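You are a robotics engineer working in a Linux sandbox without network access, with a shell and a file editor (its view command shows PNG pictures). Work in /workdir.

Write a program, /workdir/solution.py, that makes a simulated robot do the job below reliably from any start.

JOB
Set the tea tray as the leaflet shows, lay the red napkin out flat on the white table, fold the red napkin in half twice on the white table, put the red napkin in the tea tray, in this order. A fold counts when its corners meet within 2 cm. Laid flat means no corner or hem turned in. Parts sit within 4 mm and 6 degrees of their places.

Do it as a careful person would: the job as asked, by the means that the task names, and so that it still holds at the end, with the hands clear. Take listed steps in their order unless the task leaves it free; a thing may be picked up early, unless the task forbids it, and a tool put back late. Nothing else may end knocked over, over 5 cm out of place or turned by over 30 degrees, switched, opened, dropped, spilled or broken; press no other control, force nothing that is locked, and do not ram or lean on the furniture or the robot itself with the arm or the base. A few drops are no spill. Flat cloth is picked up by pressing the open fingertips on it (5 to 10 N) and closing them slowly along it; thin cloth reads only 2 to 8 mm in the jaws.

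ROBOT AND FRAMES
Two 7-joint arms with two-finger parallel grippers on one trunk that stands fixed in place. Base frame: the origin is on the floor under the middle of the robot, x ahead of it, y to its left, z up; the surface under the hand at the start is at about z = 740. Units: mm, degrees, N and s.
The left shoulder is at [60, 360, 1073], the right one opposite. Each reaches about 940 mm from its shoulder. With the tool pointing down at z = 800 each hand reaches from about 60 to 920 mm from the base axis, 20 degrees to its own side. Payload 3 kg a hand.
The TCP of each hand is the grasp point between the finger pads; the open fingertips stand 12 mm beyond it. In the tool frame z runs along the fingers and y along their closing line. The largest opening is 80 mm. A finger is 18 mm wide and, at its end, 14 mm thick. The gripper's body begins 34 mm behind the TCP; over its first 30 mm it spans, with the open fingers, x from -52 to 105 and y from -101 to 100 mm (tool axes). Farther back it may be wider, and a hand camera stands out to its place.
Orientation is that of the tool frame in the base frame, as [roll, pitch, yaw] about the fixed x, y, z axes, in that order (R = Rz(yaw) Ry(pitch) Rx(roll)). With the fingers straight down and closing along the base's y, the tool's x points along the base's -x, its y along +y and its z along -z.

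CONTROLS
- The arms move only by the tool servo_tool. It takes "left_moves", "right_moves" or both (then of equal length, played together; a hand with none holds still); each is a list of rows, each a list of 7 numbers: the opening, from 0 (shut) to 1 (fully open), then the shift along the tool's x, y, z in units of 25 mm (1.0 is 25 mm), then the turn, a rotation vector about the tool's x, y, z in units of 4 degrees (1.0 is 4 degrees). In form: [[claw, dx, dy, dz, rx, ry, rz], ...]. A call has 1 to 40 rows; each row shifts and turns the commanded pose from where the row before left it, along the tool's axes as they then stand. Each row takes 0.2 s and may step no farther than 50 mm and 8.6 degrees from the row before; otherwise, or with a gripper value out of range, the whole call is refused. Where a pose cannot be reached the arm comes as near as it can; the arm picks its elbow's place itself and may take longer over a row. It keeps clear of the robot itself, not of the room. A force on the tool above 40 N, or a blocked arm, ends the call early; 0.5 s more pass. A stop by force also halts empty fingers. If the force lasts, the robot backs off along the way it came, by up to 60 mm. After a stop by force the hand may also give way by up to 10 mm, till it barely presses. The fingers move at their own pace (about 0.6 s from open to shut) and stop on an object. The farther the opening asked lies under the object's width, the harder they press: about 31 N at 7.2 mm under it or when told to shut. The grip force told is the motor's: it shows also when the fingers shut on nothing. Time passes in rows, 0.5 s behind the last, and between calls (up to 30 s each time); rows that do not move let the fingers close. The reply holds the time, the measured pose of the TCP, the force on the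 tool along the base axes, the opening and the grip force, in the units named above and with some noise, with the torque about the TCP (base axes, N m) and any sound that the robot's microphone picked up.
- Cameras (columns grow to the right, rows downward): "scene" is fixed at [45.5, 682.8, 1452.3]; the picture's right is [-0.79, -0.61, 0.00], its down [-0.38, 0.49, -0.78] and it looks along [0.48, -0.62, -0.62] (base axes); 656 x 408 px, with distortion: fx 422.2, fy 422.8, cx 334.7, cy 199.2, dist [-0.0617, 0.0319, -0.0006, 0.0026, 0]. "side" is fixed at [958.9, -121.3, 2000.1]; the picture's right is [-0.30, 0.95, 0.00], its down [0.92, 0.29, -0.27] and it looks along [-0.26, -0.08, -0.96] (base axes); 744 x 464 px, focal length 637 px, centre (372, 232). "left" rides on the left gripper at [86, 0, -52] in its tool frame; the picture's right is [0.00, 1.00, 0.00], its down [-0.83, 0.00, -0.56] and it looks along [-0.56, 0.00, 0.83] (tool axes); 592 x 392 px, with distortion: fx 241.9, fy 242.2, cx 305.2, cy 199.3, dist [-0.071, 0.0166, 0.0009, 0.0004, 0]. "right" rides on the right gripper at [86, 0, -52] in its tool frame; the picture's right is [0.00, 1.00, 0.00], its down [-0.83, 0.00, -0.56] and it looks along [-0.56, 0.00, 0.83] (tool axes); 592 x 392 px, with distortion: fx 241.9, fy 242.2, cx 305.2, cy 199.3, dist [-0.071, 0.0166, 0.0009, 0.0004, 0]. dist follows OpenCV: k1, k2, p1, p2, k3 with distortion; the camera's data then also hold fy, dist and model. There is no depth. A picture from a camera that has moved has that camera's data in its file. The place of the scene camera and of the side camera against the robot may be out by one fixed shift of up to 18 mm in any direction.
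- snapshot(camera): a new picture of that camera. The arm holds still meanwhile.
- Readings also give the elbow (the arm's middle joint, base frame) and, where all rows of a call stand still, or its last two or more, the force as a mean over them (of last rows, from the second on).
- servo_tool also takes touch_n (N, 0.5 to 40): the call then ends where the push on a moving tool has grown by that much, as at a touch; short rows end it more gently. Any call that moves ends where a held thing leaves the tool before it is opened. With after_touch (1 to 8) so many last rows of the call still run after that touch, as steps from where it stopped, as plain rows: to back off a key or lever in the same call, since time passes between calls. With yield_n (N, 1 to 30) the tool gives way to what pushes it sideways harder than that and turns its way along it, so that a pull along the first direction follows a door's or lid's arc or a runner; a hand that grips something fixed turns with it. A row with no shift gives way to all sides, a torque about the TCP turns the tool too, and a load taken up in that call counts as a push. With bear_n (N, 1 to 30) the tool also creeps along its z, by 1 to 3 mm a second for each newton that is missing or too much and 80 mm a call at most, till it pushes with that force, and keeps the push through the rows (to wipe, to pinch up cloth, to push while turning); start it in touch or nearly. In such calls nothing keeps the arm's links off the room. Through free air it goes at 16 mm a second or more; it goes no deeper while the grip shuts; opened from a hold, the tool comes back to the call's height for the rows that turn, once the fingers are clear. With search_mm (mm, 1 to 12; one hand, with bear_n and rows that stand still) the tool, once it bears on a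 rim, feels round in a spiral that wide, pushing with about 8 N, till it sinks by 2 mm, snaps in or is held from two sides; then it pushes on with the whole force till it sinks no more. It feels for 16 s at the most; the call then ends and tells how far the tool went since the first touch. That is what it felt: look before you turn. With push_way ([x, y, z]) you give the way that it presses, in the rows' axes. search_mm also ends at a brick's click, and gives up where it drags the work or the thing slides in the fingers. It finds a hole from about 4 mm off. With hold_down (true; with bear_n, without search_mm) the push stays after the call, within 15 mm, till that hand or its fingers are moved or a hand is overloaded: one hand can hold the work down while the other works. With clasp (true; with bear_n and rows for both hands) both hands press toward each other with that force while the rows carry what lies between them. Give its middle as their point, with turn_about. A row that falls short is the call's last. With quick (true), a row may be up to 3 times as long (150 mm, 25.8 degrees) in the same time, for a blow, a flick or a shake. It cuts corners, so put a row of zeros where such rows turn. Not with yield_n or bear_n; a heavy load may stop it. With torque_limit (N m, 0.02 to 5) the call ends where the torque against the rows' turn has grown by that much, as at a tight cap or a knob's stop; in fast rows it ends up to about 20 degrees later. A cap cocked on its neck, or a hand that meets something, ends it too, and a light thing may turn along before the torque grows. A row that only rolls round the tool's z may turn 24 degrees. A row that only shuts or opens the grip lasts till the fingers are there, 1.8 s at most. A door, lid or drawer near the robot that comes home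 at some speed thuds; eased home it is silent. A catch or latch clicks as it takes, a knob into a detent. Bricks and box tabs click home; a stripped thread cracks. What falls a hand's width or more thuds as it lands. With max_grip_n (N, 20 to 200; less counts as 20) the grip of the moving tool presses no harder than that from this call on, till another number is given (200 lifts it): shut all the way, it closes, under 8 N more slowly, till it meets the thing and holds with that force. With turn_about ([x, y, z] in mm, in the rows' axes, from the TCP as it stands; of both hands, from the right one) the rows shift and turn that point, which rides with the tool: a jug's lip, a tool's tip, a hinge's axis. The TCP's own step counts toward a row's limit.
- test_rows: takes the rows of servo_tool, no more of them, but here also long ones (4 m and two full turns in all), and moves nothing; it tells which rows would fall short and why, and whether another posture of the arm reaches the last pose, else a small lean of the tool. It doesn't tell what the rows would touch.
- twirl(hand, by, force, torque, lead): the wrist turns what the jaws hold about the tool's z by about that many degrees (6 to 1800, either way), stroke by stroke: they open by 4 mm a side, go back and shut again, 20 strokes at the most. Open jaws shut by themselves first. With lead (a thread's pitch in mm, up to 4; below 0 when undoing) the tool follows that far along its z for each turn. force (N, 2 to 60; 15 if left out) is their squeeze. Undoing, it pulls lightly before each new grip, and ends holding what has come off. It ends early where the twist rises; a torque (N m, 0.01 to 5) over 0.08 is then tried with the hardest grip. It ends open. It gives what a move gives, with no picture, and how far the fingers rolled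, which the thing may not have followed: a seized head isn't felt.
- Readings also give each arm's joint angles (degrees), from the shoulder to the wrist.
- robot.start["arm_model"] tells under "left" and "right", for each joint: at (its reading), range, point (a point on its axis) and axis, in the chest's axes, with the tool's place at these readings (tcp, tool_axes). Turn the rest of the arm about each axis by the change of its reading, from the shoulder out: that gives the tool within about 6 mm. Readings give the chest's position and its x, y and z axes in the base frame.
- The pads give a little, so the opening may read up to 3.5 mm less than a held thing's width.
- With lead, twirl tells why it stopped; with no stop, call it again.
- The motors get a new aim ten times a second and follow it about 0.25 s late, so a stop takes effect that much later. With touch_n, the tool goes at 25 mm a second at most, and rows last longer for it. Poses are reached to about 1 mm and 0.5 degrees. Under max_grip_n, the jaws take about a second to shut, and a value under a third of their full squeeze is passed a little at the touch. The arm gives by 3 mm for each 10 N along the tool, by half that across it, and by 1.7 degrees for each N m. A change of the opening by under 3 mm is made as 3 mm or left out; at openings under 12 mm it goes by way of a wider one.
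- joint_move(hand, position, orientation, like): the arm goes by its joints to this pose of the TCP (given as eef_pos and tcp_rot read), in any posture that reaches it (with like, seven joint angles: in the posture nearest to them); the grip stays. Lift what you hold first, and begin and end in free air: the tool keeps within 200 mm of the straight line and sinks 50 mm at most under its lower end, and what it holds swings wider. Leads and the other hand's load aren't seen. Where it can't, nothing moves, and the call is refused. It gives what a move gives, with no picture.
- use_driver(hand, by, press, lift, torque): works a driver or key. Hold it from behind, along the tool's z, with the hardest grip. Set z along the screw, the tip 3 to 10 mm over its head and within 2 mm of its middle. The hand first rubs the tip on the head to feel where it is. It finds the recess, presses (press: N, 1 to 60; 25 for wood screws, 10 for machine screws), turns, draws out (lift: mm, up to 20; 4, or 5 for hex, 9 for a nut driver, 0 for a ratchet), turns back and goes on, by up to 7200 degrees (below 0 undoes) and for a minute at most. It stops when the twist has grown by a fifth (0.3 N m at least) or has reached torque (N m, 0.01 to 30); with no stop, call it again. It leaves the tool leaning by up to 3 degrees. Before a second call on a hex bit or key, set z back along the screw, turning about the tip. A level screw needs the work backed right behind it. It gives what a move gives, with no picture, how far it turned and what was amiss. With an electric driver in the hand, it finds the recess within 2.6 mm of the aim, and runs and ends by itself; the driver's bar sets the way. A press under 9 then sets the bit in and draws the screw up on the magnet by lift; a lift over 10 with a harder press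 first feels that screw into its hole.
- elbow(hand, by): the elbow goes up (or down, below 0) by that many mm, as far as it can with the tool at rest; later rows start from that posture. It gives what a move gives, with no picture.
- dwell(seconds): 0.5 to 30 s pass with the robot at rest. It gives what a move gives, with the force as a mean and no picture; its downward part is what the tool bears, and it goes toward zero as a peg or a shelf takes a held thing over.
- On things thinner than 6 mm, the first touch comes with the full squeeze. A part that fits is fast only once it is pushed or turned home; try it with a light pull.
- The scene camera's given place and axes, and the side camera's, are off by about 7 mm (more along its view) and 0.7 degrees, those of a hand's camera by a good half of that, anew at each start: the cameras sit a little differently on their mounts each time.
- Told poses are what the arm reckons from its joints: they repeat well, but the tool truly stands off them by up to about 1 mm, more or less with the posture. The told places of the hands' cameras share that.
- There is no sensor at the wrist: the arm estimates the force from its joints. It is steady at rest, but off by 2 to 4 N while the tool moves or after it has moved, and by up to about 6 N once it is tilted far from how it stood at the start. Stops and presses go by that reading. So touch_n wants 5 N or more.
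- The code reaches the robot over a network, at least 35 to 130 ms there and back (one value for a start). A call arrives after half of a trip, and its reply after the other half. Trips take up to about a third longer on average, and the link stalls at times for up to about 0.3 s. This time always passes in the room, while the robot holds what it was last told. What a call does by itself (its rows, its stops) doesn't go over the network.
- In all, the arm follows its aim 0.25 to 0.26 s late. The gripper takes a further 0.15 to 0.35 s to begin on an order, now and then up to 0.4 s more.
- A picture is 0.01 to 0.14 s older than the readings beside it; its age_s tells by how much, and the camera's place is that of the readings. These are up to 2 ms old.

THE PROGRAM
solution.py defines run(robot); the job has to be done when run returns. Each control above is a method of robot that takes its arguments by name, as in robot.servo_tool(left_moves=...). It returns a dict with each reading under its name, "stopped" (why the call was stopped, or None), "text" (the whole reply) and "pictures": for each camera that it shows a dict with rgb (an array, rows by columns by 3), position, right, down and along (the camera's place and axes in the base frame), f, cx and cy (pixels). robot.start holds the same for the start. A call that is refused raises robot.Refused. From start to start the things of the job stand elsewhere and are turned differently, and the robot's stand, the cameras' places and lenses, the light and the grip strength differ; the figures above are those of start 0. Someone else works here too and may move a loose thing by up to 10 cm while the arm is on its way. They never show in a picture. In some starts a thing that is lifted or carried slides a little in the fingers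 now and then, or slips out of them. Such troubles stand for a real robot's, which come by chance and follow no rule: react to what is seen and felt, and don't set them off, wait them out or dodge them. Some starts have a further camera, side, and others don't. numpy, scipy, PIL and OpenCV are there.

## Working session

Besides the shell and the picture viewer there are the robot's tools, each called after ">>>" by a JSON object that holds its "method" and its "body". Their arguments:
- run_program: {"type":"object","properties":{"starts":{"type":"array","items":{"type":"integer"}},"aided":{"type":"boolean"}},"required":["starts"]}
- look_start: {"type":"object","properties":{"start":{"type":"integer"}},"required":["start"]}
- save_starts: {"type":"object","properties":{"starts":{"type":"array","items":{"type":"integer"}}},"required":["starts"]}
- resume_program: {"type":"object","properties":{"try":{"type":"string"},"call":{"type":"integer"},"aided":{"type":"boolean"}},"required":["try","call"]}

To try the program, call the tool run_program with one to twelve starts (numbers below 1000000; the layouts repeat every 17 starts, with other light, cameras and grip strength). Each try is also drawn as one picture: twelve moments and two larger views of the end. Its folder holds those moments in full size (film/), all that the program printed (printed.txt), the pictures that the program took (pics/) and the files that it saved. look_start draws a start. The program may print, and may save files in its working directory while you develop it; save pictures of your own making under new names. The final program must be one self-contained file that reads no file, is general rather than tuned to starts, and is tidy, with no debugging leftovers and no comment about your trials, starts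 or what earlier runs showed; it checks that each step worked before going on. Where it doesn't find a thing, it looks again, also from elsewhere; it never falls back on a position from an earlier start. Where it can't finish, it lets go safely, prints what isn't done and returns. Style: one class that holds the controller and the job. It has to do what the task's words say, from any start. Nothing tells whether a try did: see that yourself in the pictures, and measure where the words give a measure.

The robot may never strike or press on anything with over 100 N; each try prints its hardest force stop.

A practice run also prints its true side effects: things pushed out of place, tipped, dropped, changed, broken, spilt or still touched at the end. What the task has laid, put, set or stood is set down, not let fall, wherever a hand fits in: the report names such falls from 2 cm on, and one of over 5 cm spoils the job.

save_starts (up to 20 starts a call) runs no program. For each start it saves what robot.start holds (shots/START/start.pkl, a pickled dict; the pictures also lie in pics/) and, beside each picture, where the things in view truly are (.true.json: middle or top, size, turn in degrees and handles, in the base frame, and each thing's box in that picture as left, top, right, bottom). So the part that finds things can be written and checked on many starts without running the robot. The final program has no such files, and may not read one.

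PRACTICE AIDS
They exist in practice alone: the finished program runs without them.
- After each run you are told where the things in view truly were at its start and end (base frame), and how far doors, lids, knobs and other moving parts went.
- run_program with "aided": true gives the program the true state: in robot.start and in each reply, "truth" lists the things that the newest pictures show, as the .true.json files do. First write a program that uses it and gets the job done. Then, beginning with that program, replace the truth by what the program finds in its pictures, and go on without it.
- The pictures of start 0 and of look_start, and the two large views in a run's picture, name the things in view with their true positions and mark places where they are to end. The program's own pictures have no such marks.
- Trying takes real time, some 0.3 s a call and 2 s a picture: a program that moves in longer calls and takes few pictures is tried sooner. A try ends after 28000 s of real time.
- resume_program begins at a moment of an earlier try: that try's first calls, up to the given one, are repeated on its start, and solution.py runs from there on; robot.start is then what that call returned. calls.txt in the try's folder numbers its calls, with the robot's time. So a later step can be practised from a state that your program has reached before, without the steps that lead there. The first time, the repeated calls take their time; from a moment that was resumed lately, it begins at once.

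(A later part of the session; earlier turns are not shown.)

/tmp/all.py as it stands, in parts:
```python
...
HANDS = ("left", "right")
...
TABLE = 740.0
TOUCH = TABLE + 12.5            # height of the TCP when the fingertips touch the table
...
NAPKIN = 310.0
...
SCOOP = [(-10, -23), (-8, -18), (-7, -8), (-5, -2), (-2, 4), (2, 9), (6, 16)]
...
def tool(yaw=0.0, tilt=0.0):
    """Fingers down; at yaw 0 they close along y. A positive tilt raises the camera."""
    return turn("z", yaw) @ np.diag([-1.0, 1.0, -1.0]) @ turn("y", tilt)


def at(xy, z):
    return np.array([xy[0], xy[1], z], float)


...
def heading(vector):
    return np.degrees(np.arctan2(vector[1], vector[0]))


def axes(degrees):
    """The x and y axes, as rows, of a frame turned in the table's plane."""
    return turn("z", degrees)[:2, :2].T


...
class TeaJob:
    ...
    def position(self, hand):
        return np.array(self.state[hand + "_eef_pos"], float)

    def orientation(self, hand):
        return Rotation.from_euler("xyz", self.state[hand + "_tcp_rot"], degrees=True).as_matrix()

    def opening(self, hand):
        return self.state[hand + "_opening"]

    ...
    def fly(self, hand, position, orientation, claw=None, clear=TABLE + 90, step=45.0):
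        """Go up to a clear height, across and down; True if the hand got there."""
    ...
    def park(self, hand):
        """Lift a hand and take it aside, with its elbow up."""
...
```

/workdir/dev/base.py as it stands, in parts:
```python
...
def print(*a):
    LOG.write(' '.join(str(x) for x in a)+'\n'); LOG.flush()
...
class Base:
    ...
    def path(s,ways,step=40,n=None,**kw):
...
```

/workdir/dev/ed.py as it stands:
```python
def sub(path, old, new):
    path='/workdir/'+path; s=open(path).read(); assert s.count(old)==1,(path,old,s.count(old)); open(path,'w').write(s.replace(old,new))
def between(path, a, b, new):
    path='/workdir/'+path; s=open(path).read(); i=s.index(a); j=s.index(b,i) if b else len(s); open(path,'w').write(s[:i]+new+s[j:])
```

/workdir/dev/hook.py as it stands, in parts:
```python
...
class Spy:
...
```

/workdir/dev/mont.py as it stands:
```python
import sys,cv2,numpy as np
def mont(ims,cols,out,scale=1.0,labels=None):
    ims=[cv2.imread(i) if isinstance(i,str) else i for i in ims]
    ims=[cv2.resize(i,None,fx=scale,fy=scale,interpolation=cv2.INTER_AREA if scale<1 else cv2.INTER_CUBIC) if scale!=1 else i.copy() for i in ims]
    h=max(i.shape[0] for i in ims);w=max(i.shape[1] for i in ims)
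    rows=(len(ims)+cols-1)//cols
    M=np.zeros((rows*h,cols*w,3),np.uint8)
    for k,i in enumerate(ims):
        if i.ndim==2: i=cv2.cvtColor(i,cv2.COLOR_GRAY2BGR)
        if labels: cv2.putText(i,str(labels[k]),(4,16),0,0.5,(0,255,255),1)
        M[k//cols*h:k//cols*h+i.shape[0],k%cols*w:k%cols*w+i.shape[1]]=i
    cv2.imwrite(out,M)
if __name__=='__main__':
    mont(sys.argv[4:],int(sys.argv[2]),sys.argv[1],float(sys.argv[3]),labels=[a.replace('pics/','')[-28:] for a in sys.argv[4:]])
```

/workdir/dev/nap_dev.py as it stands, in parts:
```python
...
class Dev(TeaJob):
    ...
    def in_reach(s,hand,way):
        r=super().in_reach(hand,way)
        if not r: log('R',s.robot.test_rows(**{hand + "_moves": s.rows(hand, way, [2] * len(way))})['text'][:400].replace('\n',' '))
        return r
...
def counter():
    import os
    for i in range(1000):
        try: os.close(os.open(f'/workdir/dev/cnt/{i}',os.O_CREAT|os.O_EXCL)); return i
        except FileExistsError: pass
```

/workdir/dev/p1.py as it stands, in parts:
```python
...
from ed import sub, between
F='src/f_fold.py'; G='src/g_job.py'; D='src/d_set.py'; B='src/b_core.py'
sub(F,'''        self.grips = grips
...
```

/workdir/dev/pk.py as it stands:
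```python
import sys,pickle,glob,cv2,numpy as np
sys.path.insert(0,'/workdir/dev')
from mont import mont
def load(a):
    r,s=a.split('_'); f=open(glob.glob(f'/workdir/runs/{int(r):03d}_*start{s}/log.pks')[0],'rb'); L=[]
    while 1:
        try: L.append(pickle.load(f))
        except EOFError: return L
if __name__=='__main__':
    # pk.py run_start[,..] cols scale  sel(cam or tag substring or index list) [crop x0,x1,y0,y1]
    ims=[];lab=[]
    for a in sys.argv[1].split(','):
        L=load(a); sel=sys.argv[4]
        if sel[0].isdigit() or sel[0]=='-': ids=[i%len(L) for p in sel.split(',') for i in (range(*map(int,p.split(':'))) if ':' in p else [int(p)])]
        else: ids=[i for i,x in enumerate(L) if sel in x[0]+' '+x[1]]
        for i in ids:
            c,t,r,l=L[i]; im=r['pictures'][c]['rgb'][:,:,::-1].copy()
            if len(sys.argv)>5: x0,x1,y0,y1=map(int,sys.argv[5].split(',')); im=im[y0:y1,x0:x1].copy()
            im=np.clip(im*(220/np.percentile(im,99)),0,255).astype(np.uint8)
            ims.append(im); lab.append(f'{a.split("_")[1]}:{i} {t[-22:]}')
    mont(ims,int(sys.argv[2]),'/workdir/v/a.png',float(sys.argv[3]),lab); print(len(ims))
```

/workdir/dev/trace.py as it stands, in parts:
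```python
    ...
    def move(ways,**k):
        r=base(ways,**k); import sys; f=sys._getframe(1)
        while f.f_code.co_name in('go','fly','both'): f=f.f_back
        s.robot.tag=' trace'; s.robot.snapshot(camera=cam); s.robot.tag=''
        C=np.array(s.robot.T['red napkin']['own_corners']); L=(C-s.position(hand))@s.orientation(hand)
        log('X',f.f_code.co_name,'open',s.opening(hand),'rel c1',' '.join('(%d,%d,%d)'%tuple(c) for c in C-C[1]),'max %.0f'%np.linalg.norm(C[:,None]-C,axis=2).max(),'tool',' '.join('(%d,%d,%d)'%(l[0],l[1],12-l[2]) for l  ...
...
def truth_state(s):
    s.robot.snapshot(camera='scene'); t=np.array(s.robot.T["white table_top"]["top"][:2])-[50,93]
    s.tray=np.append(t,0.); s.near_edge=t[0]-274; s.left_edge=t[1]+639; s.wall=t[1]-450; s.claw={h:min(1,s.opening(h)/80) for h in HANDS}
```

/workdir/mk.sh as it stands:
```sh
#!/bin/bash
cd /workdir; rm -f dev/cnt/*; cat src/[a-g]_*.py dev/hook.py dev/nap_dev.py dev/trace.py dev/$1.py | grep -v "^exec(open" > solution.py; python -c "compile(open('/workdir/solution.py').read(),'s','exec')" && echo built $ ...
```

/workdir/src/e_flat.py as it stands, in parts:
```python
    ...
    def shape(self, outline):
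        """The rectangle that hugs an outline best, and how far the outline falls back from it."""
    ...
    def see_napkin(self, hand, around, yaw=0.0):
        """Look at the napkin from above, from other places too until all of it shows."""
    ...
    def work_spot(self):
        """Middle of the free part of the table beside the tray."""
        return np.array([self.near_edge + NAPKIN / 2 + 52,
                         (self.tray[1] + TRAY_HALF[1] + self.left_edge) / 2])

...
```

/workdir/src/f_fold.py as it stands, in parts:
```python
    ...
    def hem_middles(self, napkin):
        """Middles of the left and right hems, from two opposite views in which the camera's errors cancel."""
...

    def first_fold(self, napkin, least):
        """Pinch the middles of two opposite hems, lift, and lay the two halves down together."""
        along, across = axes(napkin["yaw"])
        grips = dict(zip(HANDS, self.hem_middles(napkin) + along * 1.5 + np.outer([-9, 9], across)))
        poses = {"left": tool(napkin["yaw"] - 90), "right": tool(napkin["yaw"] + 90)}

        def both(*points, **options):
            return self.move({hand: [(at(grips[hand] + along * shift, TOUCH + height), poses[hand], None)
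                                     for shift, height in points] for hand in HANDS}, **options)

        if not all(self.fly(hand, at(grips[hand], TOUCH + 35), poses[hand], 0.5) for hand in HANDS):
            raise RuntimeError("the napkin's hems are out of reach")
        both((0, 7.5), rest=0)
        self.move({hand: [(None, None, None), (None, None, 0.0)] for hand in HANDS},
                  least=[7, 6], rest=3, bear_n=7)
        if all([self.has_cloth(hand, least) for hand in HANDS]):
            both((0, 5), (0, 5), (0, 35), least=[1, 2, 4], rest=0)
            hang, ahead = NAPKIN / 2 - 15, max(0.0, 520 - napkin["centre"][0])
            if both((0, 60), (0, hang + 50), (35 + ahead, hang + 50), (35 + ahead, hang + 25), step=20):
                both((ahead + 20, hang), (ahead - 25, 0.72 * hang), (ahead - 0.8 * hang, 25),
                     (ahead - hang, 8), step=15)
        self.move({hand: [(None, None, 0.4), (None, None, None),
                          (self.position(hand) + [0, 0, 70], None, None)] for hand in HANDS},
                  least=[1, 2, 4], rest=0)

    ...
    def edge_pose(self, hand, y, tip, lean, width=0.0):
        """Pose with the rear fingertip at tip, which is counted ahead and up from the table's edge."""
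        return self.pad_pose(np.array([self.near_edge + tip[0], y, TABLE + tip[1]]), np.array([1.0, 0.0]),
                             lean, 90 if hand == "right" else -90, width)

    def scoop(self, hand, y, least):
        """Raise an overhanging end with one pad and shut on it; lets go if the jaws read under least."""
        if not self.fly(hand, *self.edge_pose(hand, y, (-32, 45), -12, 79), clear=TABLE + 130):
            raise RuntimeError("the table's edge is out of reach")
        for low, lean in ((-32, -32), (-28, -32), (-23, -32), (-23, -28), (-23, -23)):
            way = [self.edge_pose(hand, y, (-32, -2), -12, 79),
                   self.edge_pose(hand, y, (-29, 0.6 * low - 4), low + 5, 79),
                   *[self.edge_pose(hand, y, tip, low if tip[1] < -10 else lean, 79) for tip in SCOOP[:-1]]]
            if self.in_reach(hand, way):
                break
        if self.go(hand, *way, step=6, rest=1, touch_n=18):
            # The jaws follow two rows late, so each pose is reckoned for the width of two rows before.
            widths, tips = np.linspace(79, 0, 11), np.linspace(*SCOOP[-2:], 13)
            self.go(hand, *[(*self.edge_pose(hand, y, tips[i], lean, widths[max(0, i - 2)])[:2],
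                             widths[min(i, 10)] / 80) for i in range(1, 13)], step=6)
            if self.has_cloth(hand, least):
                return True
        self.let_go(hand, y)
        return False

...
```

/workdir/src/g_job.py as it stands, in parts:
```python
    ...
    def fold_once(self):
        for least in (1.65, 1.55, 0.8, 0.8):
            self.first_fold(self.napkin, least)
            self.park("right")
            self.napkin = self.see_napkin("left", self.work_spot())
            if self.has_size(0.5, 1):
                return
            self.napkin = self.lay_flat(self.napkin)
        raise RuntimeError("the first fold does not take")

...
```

```bash
cd /workdir; python - <<'E'
import sys; sys.path.insert(0,'dev')
from ed import *
between('src/f_fold.py','''        if not self.fly(hand, *self.edge_pose(hand, y, (-32, 45)''','''            if self.in_reach(hand, way):''','''        if not self.fly(hand, *self.edge_pose(hand, y, (-42, 45), -12, 79), clear=TABLE + 130):
            raise RuntimeError("the table's edge is out of reach")
        for low, lean in ((-32, -32), (-28, -32), (-23, -32), (-23, -28), (-23, -23)):
            way = [self.edge_pose(hand, y, (-42, -2), -12, 79), self.edge_pose(hand, y, (-40, -17), -22, 79),
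                   *[self.edge_pose(hand, y, tip, low if tip[1] < -10 else lean, 79) for tip in SCOOP[:-1]]]
''')
E
cat > dev/e45.py <<'E'
def C_(s,tag,cam='scene'):
    s.robot.tag=' '+tag; s.robot.snapshot(camera=cam); t=s.robot.T['red napkin']; C=np.array(t['own_corners']); print(tag,(C-C[1]).astype(int).tolist(),'top',t['top_z'],[s.opening(h) for h in HANDS],[s.position(h)[2] for h in HANDS]); return C
def tail(s):
    yaw=heading(-s.orientation('right')[:2,0])-90; along,across=axes(yaw); grips={h:s.position(h)[:2] for h in HANDS}
    poses={"left": tool(yaw - 90), "right": tool(yaw + 90)}
    def both(*points, **options):
        return s.move({hand: [(at(grips[hand] + along * shift, TOUCH + height), poses[hand], None) for shift, height in points] for hand in HANDS}, **options)
    both((0, 5), (0, 5), (0, 35), least=[1, 2, 4], rest=0)
    hang, ahead = NAPKIN / 2 - 15, max(0.0, 520 - grips['left'][0])
    both((0, 60), (0, hang + 50), (35 + ahead, hang + 50), (35 + ahead, hang + 25), step=20); C_(s,'hung','left'); C_(s,'hung','right')
    both((ahead + 20, hang), (ahead - 25, 0.72 * hang), (ahead - 0.8 * hang, 25),(ahead - hang, 8), step=15)
    s.move({hand: [(None, None, 0.4), (None, None, None),(s.position(hand) + [0, 0, 70], None, None)] for hand in HANDS},least=[1, 2, 4], rest=0)
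    C_(s,'folded')
def run(robot):
    s=Dev(Spy(robot)); truth_state(s); s.claw={h:0.0 for h in HANDS}; k=counter()
    C_(s,'pinched','left'); C_(s,'pinched','right')
    if k:
        s.move({h:[(None,None,0.6)] for h in HANDS},least=8,rest=2,bear_n=7); C_(s,'opened','left')
        s.move({h:[(at(s.position(h),TOUCH+35),None,None),(None,None,0.5)] for h in HANDS},least=3); C_(s,'lifted','left'); C_(s,'lifted','right')
        s.move({h:[(at(s.position(h),TOUCH+7.5),None,None)] for h in HANDS},rest=0)
        s.move({hand: [(None, None, None), (None, None, 0.0)] for hand in HANDS},least=[7, 6], rest=3, bear_n=7); C_(s,'pinched','left')
    tail(s)
E
./mk.sh e45
```

```text
built e45
```

>>> {"method": "resume_program", "body": {"try": "077_start215", "call": 146, "aided": true}}

```text
start 215: the program ran to its end; ended at 294 s after 10 calls; force stops 0; side effects: none; picture: runs/090_start215/film.png
truly, at the start (base frame, mm): tea glass middle [480.0, 73.0, 784.0], turned 149.0 degrees; tea infuser middle [482.0, -365.0, 776.0], turned 76.0 degrees; sugar pot middle [462.0, -239.0, 768.0], turned 86.0 degrees; sugar pot lid middle [483.0, -22.0, 756.0], turned 60.0 degrees; milk jug middle [468.0, -133.0, 774.0], turned -178.0 degrees; red napkin middle [622.0, 289.0, 744.0], its own corners [[662.0, 258.0, 741.0], [736.0, 464.0, 741.0], [589.0, 257.0, 741.0], [503.0, 120.0, 741.0]], 71% lying open; white table top [725.0, -67.0, 740.0], turned 90.0 degrees; tea tray top [675.0, -112.0, 747.0], turned -90.0 degrees; tea tray middle [675.0, -160.0, 750.0], turned -90.0 degrees; leaflet middle [934.0, -174.0, 873.0], turned -87.0 degrees
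truly, at the end (base frame, mm): tea glass middle [762.0, -289.0, 791.0], turned 149.0 degrees; tea infuser middle [762.0, -289.0, 811.0], turned 76.0 degrees; sugar pot middle [674.0, -289.0, 775.0], turned 56.0 degrees; sugar pot lid middle [673.0, -289.0, 811.0], turned 149.0 degrees; milk jug middle [590.0, -290.0, 781.0], turned -178.0 degrees; red napkin middle [544.0, 252.0, 742.0], its own corners [[613.0, 91.0, 741.0], [607.0, 405.0, 742.0], [635.0, 399.0, 741.0], [605.0, 91.0, 741.0]], 51% lying open; white table top [725.0, -67.0, 740.0], turned 90.0 degrees; tea tray top [675.0, -112.0, 747.0], turned -90.0 degrees; pizza box lid flap middle [608.0, 590.0, 741.0], turned to 0.0 degrees (shut 90.0, open 0.0); tea tray middle [675.0, -160.0, 750.0], turned -90.0 degrees
truly, parts that move: pizza box lid flap turns from 90 (shut) to 0 (open) degrees: 0 at the start, 0 to 0 on the way, 0 at the end; pizza box lid turns from 90 (shut) to 0 (open) degrees: 0 at the start, 0 to 0 on the way, 0 at the end; pizza box left lid wing turns from 90 (shut) to 0 (open) degrees: 0 at the start, 0 to 0 on the way, 0 at the end
pinched [[-3, -313, 0], [0, 0, 0], [-278, 10, 0], [-277, -306, 0]] top 759.0 [1.6, 2.0] [np.float64(753.5), np.float64(753.7)]
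pinched [[-3, -313, 0], [0, 0, 0], [-278, 10, 0], [-277, -306, 0]] top 759.0 [1.6, 2.0] [np.float64(753.5), np.float64(753.7)]
hung [[4, -308, -18], [0, 0, 0], [-17, -10, -37], [-11, -310, -20]] top 918.0 [1.6, 2.0] [np.float64(917.6), np.float64(917.2)]
hung [[0, -309, -18], [0, 0, 0], [-20, -11, -37], [-17, -311, -20]] top 918.0 [1.6, 2.0] [np.float64(917.6), np.float64(917.2)]
folded [[6, -314, -1], [0, 0, 0], [28, -6, -1], [-2, -314, -1]] top 757.0 [31.6, 32.0] [np.float64(831.1), np.float64(829.9)]
```

>>> {"method": "resume_program", "body": {"try": "077_start215", "call": 146, "aided": true}}

```text
start 215: the program ran to its end; ended at 321 s after 18 calls; force stops 0; side effects: none; picture: runs/091_start215/film.png
truly, at the start (base frame, mm): tea glass middle [480.0, 73.0, 784.0], turned 149.0 degrees; tea infuser middle [482.0, -365.0, 776.0], turned 76.0 degrees; sugar pot middle [462.0, -239.0, 768.0], turned 86.0 degrees; sugar pot lid middle [483.0, -22.0, 756.0], turned 60.0 degrees; milk jug middle [468.0, -133.0, 774.0], turned -178.0 degrees; red napkin middle [622.0, 289.0, 744.0], its own corners [[662.0, 258.0, 741.0], [736.0, 464.0, 741.0], [589.0, 257.0, 741.0], [503.0, 120.0, 741.0]], 71% lying open; white table top [725.0, -67.0, 740.0], turned 90.0 degrees; tea tray top [675.0, -112.0, 747.0], turned -90.0 degrees; tea tray middle [675.0, -160.0, 750.0], turned -90.0 degrees; leaflet middle [934.0, -174.0, 873.0], turned -87.0 degrees
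truly, at the end (base frame, mm): tea glass middle [762.0, -289.0, 791.0], turned 149.0 degrees; tea infuser middle [762.0, -289.0, 811.0], turned 76.0 degrees; sugar pot middle [674.0, -289.0, 775.0], turned 56.0 degrees; sugar pot lid middle [673.0, -289.0, 811.0], turned 149.0 degrees; milk jug middle [590.0, -290.0, 781.0], turned -178.0 degrees; red napkin middle [537.0, 261.0, 742.0], its own corners [[611.0, 97.0, 742.0], [616.0, 410.0, 741.0], [596.0, 425.0, 741.0], [609.0, 109.0, 741.0]], 51% lying open; white table top [725.0, -67.0, 740.0], turned 90.0 degrees; tea tray top [675.0, -112.0, 747.0], turned -90.0 degrees; pizza box lid flap middle [608.0, 590.0, 741.0], turned to 0.0 degrees (shut 90.0, open 0.0); tea tray middle [675.0, -160.0, 750.0], turned -90.0 degrees
truly, parts that move: pizza box lid flap turns from 90 (shut) to 0 (open) degrees: 0 at the start, 0 to 0 on the way, 0 at the end; pizza box lid turns from 90 (shut) to 0 (open) degrees: 0 at the start, 0 to 0 on the way, 0 at the end; pizza box left lid wing turns from 90 (shut) to 0 (open) degrees: 0 at the start, 0 to 0 on the way, 0 at the end
pinched [[-3, -313, 0], [0, 0, 0], [-278, 10, 0], [-277, -306, 0]] top 759.0 [1.6, 2.0] [np.float64(753.5), np.float64(753.7)]
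pinched [[-3, -313, 0], [0, 0, 0], [-278, 10, 0], [-277, -306, 0]] top 759.0 [1.6, 2.0] [np.float64(753.5), np.float64(753.7)]
opened [[-1, -305, 0], [0, 0, 0], [-301, 13, 0], [-313, -301, 0]] top 754.0 [48.4, 47.2] [np.float64(753.4), np.float64(753.7)]
lifted [[-1, -306, 0], [0, 0, 0], [-303, 13, 0], [-313, -301, 0]] top 753.0 [39.4, 39.8] [np.float64(784.2), np.float64(783.1)]
lifted [[-1, -306, 0], [0, 0, 0], [-303, 13, 0], [-313, -301, 0]] top 753.0 [39.4, 39.8] [np.float64(784.2), np.float64(783.1)]
pinched [[-5, -313, 0], [0, 0, 0], [-278, 11, 0], [-278, -306, 0]] top 756.0 [2.0, 2.0] [np.float64(753.4), np.float64(753.7)]
hung [[-3, -301, -18], [0, 0, 0], [-25, 13, -12], [-16, -299, -22]] top 918.0 [2.0, 2.0] [np.float64(918.6), np.float64(918.3)]
hung [[0, -301, -18], [0, 0, 0], [-24, 14, -12], [-16, -298, -22]] top 918.0 [2.0, 2.0] [np.float64(918.6), np.float64(918.3)]
folded [[-5, -313, 1], [0, 0, 0], [-20, 15, 0], [-7, -301, 0]] top 762.0 [32.0, 32.0] [np.float64(830.0), np.float64(829.9)]
```

```bash
cd /workdir; python dev/pk.py 91_215 4 0.8 1:10; cp v/a.png v/b.png; python dev/pk.py 90_215 4 0.8 3:5; python - <<'E'
import cv2,numpy as np
a=cv2.imread('/workdir/v/b.png'); b=cv2.imread('/workdir/v/a.png'); h=b.shape[0]; w=a.shape[1]//4
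a[-h:,w:3*w]=b[:,:2*w]; cv2.imwrite('/workdir/v/a.png',a)
E
```

```text
9
2
```

View /workdir/v/a.png

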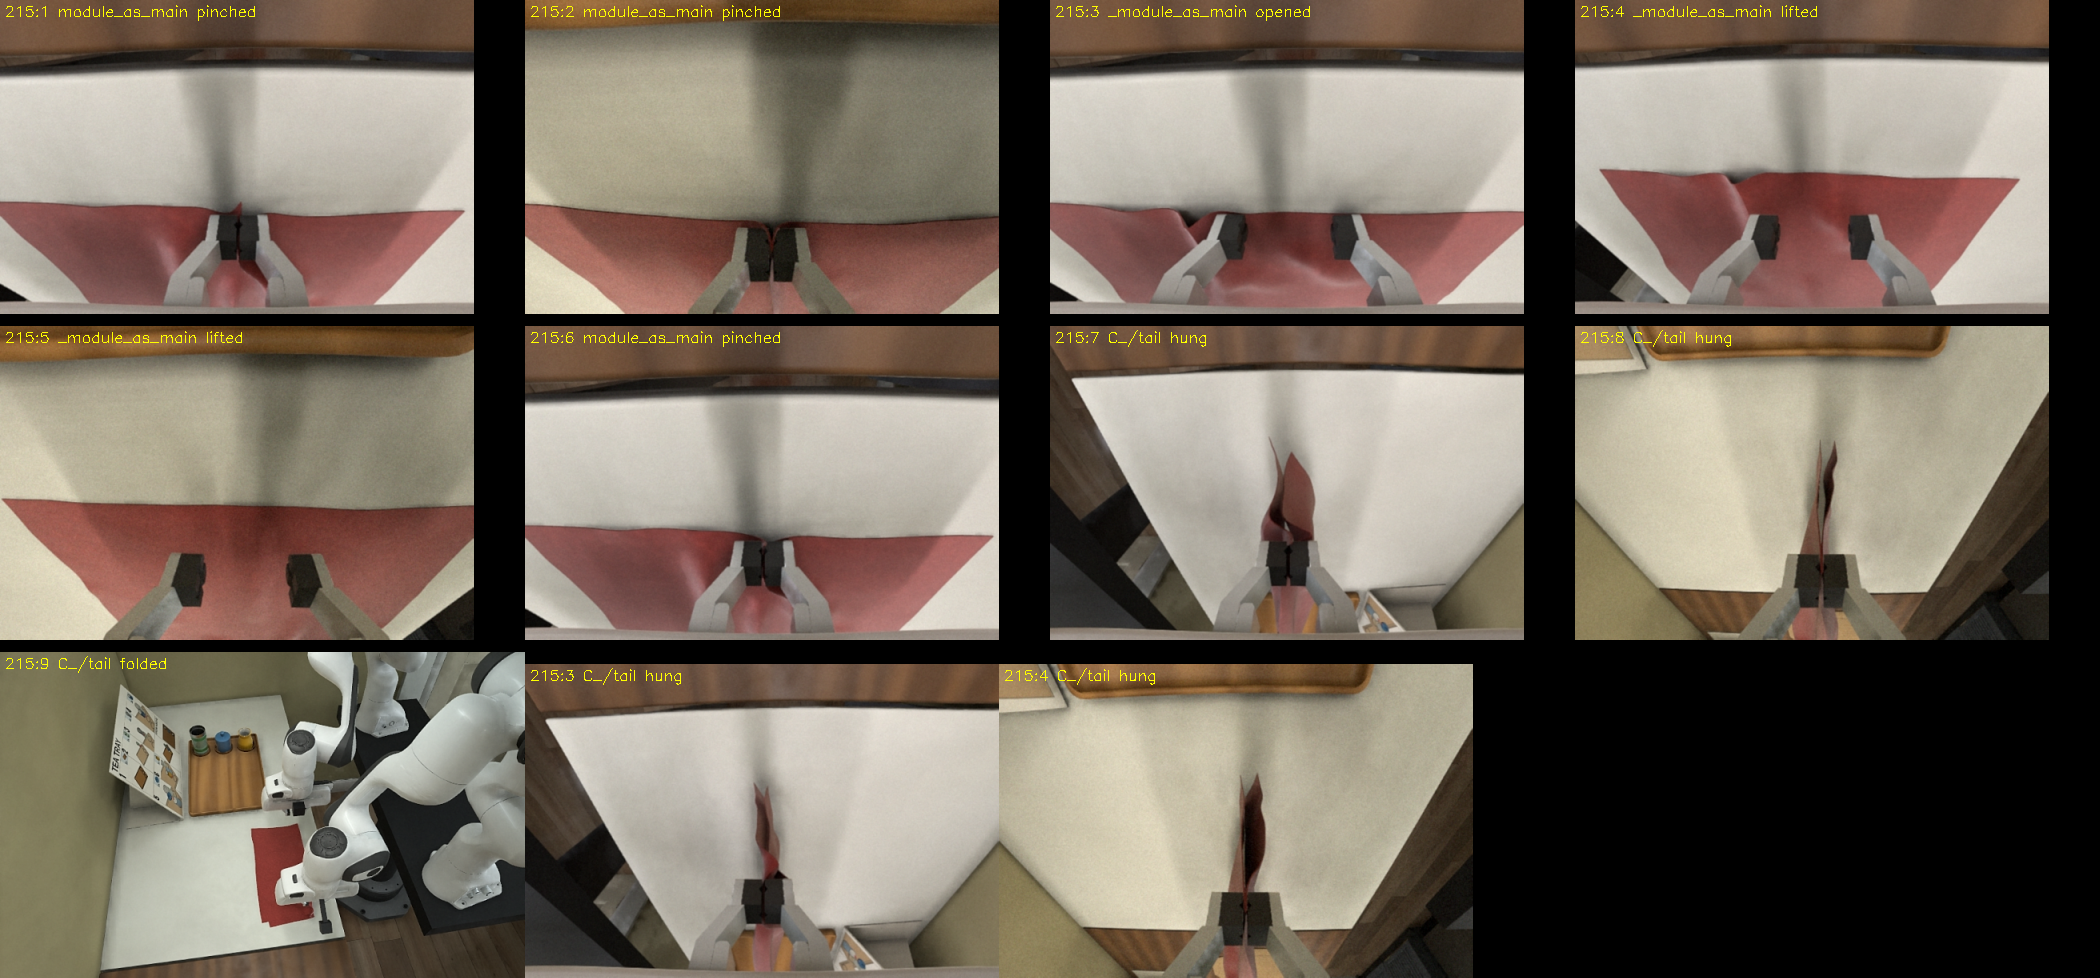

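```bash
cd /workdir; python - <<'E'
import sys; sys.path.insert(0,'dev')
from ed import *
between('src/f_fold.py','    def first_fold(','        both((0, 7.5), rest=0)','''    def side_by_side(self, napkin, spots, claw):
        """Bring both hands over two spots on the napkin; gives a function that moves them alike from there.

        That function takes points, each a shift along the napkin and a height over the table.
        """
        along = axes(napkin["yaw"])[0]
        poses = {"left": tool(napkin["yaw"] - 90), "right": tool(napkin["yaw"] + 90)}

        def both(*points, **options):
            return self.move({hand: [(at(spot + along * shift, TOUCH + height), poses[hand], None)
                                     for shift, height in points]
                              for hand, spot in zip(HANDS, spots)}, **options)

        if not all(self.fly(hand, at(spot, TOUCH + 35), poses[hand], claw) for hand, spot in zip(HANDS, spots)):
            raise RuntimeError("the napkin's hems are out of reach")
        return both

    def smooth(self, napkin):
        """Draw the napkin back by its two near corners, which pulls any ridge across it flat."""
        inward = np.array([[28, -22], [28, 22]]) @ axes(napkin["yaw"])
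        both = self.side_by_side(napkin, napkin["corners"][[1, 0]] + inward, 0.0)
        both((0, 4), rest=0)
        both((0, 4), (-22, 4), least=[5, 5], rest=1, bear_n=5)
        both((-22, 50), rest=0)
        self.park("right")
        return self.see_napkin("left", napkin["centre"] - [20, 0])

    def first_fold(self, napkin, least):
        """Pinch the middles of two opposite hems, lift, and lay the two halves down together."""
        inward = np.array([[1.5, -9], [1.5, 9]]) @ axes(napkin["yaw"])
        both = self.side_by_side(napkin, self.hem_middles(napkin) + inward, 0.5)
''')
sub('src/g_job.py','self.first_fold(self.napkin, least)','self.first_fold(self.smooth(self.napkin), least)')
E
cat > dev/e46.py <<'E'
def run(robot):
    s=Dev(Spy(robot)); truth_state(s)
    s.napkin=s.see_napkin('left',s.work_spot()); s.fold_once()
    print(''.join(l for l in open('log.txt') if l[0] in 'NRH' or 'smooth' in l))
E
./mk.sh e46
```

```text
built e46
```

```bash
cd /workdir && ls && wc -l src/*.py && cat dev/e46.py && awk 'length>110 {print FILENAME": "FNR": "length}' src/*.py
```

```text
dev
mk.sh
pics
runs
shots
solution.py
src
src_v1
src_v2
src_v3
start0
v
   74 src/a_head.py
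  179 src/b_core.py
  146 src/c_tray.py
   96 src/d_parts.py
  197 src/d_set.py
  103 src/e_flat.py
  199 src/f_fold.py
  114 src/g_job.py
 1108 total
def run(robot):
    s=Dev(Spy(robot)); truth_state(s)
    s.napkin=s.see_napkin('left',s.work_spot()); s.fold_once()
    print(''.join(l for l in open('log.txt') if l[0] in 'NRH' or 'smooth' in l))
src/f_fold.py: 43: 112
```

```bash
cd /workdir && cat src/f_fold.py
```

```text
    def pat(self, hand, napkin, corners, level):
        """Pat those corners that are within reach down to a level, so that none stands up."""
        for corner in corners:
            spot = at(corner + unit(napkin["centre"] - corner) * 10, level)
            for tilt in (0, 12, -12, 25):
                pose = tool(0, tilt)
                low = spot - pose[:, 2] * (TOUCH - TABLE) + [0, 0, abs(tilt) / 6]
                if self.strain(hand, low + [0, 0, 30], pose) == 0:
                    if self.fly(hand, low + [0, 0, 40], pose, 0.0):
                        self.go(hand, (low, None, None), step=10, rest=0, touch_n=8)
                        self.go(hand, (low + [0, 0, 40], None, None), step=10, rest=0)
                    break

    # --------------------------------------------------------------- folding

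    def has_cloth(self, hand, least=0.8):
        return least < self.opening(hand) < 18

    def hem_middles(self, napkin):
        """Middles of the left and right hems, from two opposite views in which the camera's errors cancel."""
        middles, frame = [], axes(napkin["yaw"])
        for yaw in (90, -90):
            seen = self.see_napkin("left", napkin["centre"], yaw)
            for halfway in (seen["corners"][[1, 0]] + seen["corners"][[2, 3]]) / 2:
                local = (seen["outline"] - halfway) @ frame.T
                hem = local[np.all(np.abs(local) < [20, 60], axis=1), 1]
                middles.append(halfway + frame[1] * np.median(hem))
        return np.mean([middles[:2], middles[2:]], axis=0)

    def side_by_side(self, napkin, spots, claw):
        """Bring both hands over two spots on the napkin; gives a function that moves them alike from there.

        That function takes points, each a shift along the napkin and a height over the table.
        """
        along = axes(napkin["yaw"])[0]
        poses = {"left": tool(napkin["yaw"] - 90), "right": tool(napkin["yaw"] + 90)}

        def both(*points, **options):
            return self.move({hand: [(at(spot + along * shift, TOUCH + height), poses[hand], None)
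                                     for shift, height in points]
                              for hand, spot in zip(HANDS, spots)}, **options)

        if not all(self.fly(hand, at(spot, TOUCH + 35), poses[hand], claw) for hand, spot in zip(HANDS, spots)):
            raise RuntimeError("the napkin's hems are out of reach")
        return both

    def smooth(self, napkin):
        """Draw the napkin back by its two near corners, which pulls any ridge across it flat."""
        inward = np.array([[28, -22], [28, 22]]) @ axes(napkin["yaw"])
        both = self.side_by_side(napkin, napkin["corners"][[1, 0]] + inward, 0.0)
        both((0, 4), rest=0)
        both((0, 4), (-22, 4), least=[5, 5], rest=1, bear_n=5)
        both((-22, 50), rest=0)
        self.park("right")
        return self.see_napkin("left", napkin["centre"] - [20, 0])

    def first_fold(self, napkin, least):
        """Pinch the middles of two opposite hems, lift, and lay the two halves down together."""
        inward = np.array([[1.5, -9], [1.5, 9]]) @ axes(napkin["yaw"])
        both = self.side_by_side(napkin, self.hem_middles(napkin) + inward, 0.5)
        both((0, 7.5), rest=0)
        self.move({hand: [(None, None, None), (None, None, 0.0)] for hand in HANDS},
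                  least=[7, 6], rest=3, bear_n=7)
        if all([self.has_cloth(hand, least) for hand in HANDS]):
            both((0, 5), (0, 5), (0, 35), least=[1, 2, 4], rest=0)
            hang, ahead = NAPKIN / 2 - 15, max(0.0, 520 - napkin["centre"][0])
            if both((0, 60), (0, hang + 50), (35 + ahead, hang + 50), (35 + ahead, hang + 25), step=20):
                both((ahead + 20, hang), (ahead - 25, 0.72 * hang), (ahead - 0.8 * hang, 25),
                     (ahead - hang, 8), step=15)
        self.move({hand: [(None, None, 0.4), (None, None, None),
                          (self.position(hand) + [0, 0, 70], None, None)] for hand in HANDS},
                  least=[1, 2, 4], rest=0)

    def pad_pose(self, tip, way, lean, yaw, width=0.0):
        """Pose with the rear fingertip at tip and the hand leaning toward the level direction way."""
        leaning = turn(np.cross([0, 0, 1], at(way, 0)), lean)
        return tip + leaning @ at(way * width / 2, TOUCH - TABLE), leaning @ tool(yaw), width / 80

    def end_of(self, napkin, sign):
        """Middle of the napkin's far (sign 1) or near (sign -1) end."""
        along, across = frame = axes(napkin["yaw"])
        local = (napkin["outline"] - napkin["centre"]) @ frame.T * [sign, 1]
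        hem = local[(local[:, 0] > 0) & (np.abs(local[:, 1]) < 30), 0]
        sides = local[np.abs(local[:, 0] - np.median(hem) + 25) < 15, 1]
        return napkin["centre"] + along * sign * np.median(hem) + across * (sides.min() + sides.max()) / 2

    def near_end(self, strip):
        """Where the middle of the strip's near end would lie if it did not droop over the table's edge."""
        along, seen = axes(strip["yaw"])[0], self.end_of(strip, -1)
        return seen + along * ((self.end_of(strip, 1) - seen) @ along - NAPKIN - 2.5)

    def near_corner(self, napkin):
        return napkin["outline"][napkin["outline"][:, 0].argmin()]

    def hang_over_edge(self, hand, napkin, y, yaw, overhang):
        """Slide the napkin till its near end (at yaw 0) or corner (at yaw 45) is past the table's edge."""
        for attempt in range(7):
            end = self.near_corner(napkin) if yaw else self.near_end(napkin)
            goal = np.array([self.near_edge - overhang + (napkin["centre"] - end)[0], y])
            spin = wrap(yaw - napkin["yaw"], 90)
            placed = np.all(np.abs(napkin["centre"] - goal) < [3 + attempt / 3, 15])
            if placed and abs(spin) < (4 if yaw else 2.5):
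                return napkin
            self.slide(hand, napkin["centre"], goal, spin)
            napkin = self.see_napkin(hand, goal)
        raise RuntimeError("the napkin does not slide to the table's edge")

    def edge_pose(self, hand, y, tip, lean, width=0.0):
        """Pose with the rear fingertip at tip, which is counted ahead and up from the table's edge."""
        return self.pad_pose(np.array([self.near_edge + tip[0], y, TABLE + tip[1]]), np.array([1.0, 0.0]),
                             lean, 90 if hand == "right" else -90, width)

    def scoop(self, hand, y, least):
        """Raise an overhanging end with one pad and shut on it; lets go if the jaws read under least."""
        if not self.fly(hand, *self.edge_pose(hand, y, (-42, 45), -12, 79), clear=TABLE + 130):
            raise RuntimeError("the table's edge is out of reach")
        for low, lean in ((-32, -32), (-28, -32), (-23, -32), (-23, -28), (-23, -23)):
            way = [self.edge_pose(hand, y, (-42, -2), -12, 79), self.edge_pose(hand, y, (-40, -17), -22, 79),
                   *[self.edge_pose(hand, y, tip, low if tip[1] < -10 else lean, 79) for tip in SCOOP[:-1]]]
            if self.in_reach(hand, way):
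                break
        if self.go(hand, *way, step=6, rest=1, touch_n=18):
            # The jaws follow two rows late, so each pose is reckoned for the width of two rows before.
            widths, tips = np.linspace(79, 0, 11), np.linspace(*SCOOP[-2:], 13)
            self.go(hand, *[(*self.edge_pose(hand, y, tips[i], lean, widths[max(0, i - 2)])[:2],
                             widths[min(i, 10)] / 80) for i in range(1, 13)], step=6)
            if self.has_cloth(hand, least):
                return True
        self.let_go(hand, y)
        return False

    def let_go(self, hand, y):
        """Open the jaws at the table's edge and draw the pad out from under the cloth."""
        self.go(hand, self.edge_pose(hand, y, (0, 14), -20, 79), self.edge_pose(hand, y, (-20, 4), -16, 79),
                self.edge_pose(hand, y, (-40, 0), -12, 79), self.edge_pose(hand, y, (-40, 45), -12, 79),
                least=[10, 4, 4, 2])

    def let_down(self, hand, tip, way, yaw):
        """Lean forward, open the front finger away from the held hem so that it sinks flat, and rise."""
        self.go(hand, self.pad_pose(tip + [0, 0, 2], way, 20, yaw), least=6)
        self.go(hand, (None, None, 0.2), rest=4)
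        self.go(hand, self.pad_pose(tip + [0, 0, 10], way, 12, yaw, 56), least=6, rest=4)
        self.go(hand, self.pad_pose(tip + [0, 0, 70], way, 0, yaw, 56), least=3, rest=0)

    def far_hem(self, hand, strip):
        """How far the strip's far hem now lies ahead of its place in strip, or NaN if it does not show."""
        far = self.end_of(strip, 1)
        outline = self.red_outline(self.look(hand), far)[0]
        local = np.empty((0, 2)) if outline is None else (outline - far) @ axes(strip["yaw"]).T
        hem = local[(np.abs(local[:, 0] + 12) < 30) & (np.abs(local[:, 1]) < 30), 0]
        return np.median(hem) if len(hem) > 20 else np.nan

    def second_fold(self, hand, strip, least):
        """Take the strip's near end at the table's edge and carry it over onto the far end; True if it held.

        The strip is first drawn taut; two pictures from one place tell how far that shifts the far end.
        The hand leans back all the way, so that the free corners trail and are not tucked under.
        """
        ahead, yaw, (along, across) = np.array([1.0, 0.0]), 90 if hand == "right" else -90, axes(strip["yaw"])
        far, start = self.end_of(strip, 1), np.array([self.near_edge - 3, self.near_end(strip)[1]])

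        def arch(goal, shares):
            heights = TABLE + np.interp(shares, [0, 0.2, 0.65, 1], [16, 65, 65, 24])
            leans = np.interp(shares, [0, 0.15, 0.7, 1], [-20, -25, -25, -14])
            return [self.pad_pose(at(start + (goal - start) * share, z), ahead, lean, yaw)
                    for share, z, lean in zip(shares, heights, leans)]

        rise = arch(far - along * 40, np.linspace(0, 0.6, 10))
        self.fly(hand, *rise[-1])
        before = self.far_hem(hand, strip)
        if not self.scoop(hand, start[1], least):
            return False
        self.go(hand, rise[0], step=4)
        self.go(hand, *rise[1:], step=20)
        drawn = np.nan_to_num(before - self.far_hem(hand, strip), nan=8.5)
        goal = far - along * (drawn + np.interp(drawn, [5, 20], [21, 27])) + across * 3
        self.go(hand, *arch(goal, np.linspace(0.6, 1, 8)[1:]), step=20)
        self.let_down(hand, at(goal, TABLE + 14), ahead, yaw)
        return True

    def carry_to_tray(self, y, least):
        """Take the folded napkin by its loose corners and lay it down on the free part of the tray."""
        if not self.scoop("right", y, least):
            return False
        start, back = np.array([self.near_edge + 9, y, TABLE + 20]), np.array([-1.0, 0.0])
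        way, yaw, hang = unit([-1.0, 1.0]) @ axes(self.tray[2]), 45 + self.tray[2], 195.0
        goal = at(self.on_tray([0, 55]) + way * 78, TRAY_FLOOR + 14)

        def over(behind, above, lean):
            return self.pad_pose(goal + at(-way * behind, above), way, lean, yaw)

        self.go("right", self.pad_pose(start + [30, 0, 70], back, 10, 90),
                self.pad_pose(at(start + [90, 0, 0], TABLE + hang + 55), back, 0, 90),
                over(hang + 15, hang + 30, 0), step=15)
        self.go("right", *[over(behind * hang, above * hang, lean) for behind, above, lean in (
            (1.0, 0.9, 0), (0.75, 0.65, 4), (0.45, 0.37, 8), (0.2, 0.13, 10), (0, 0, 12))], step=12)
        self.let_down("right", goal, way, yaw)
        return True
```

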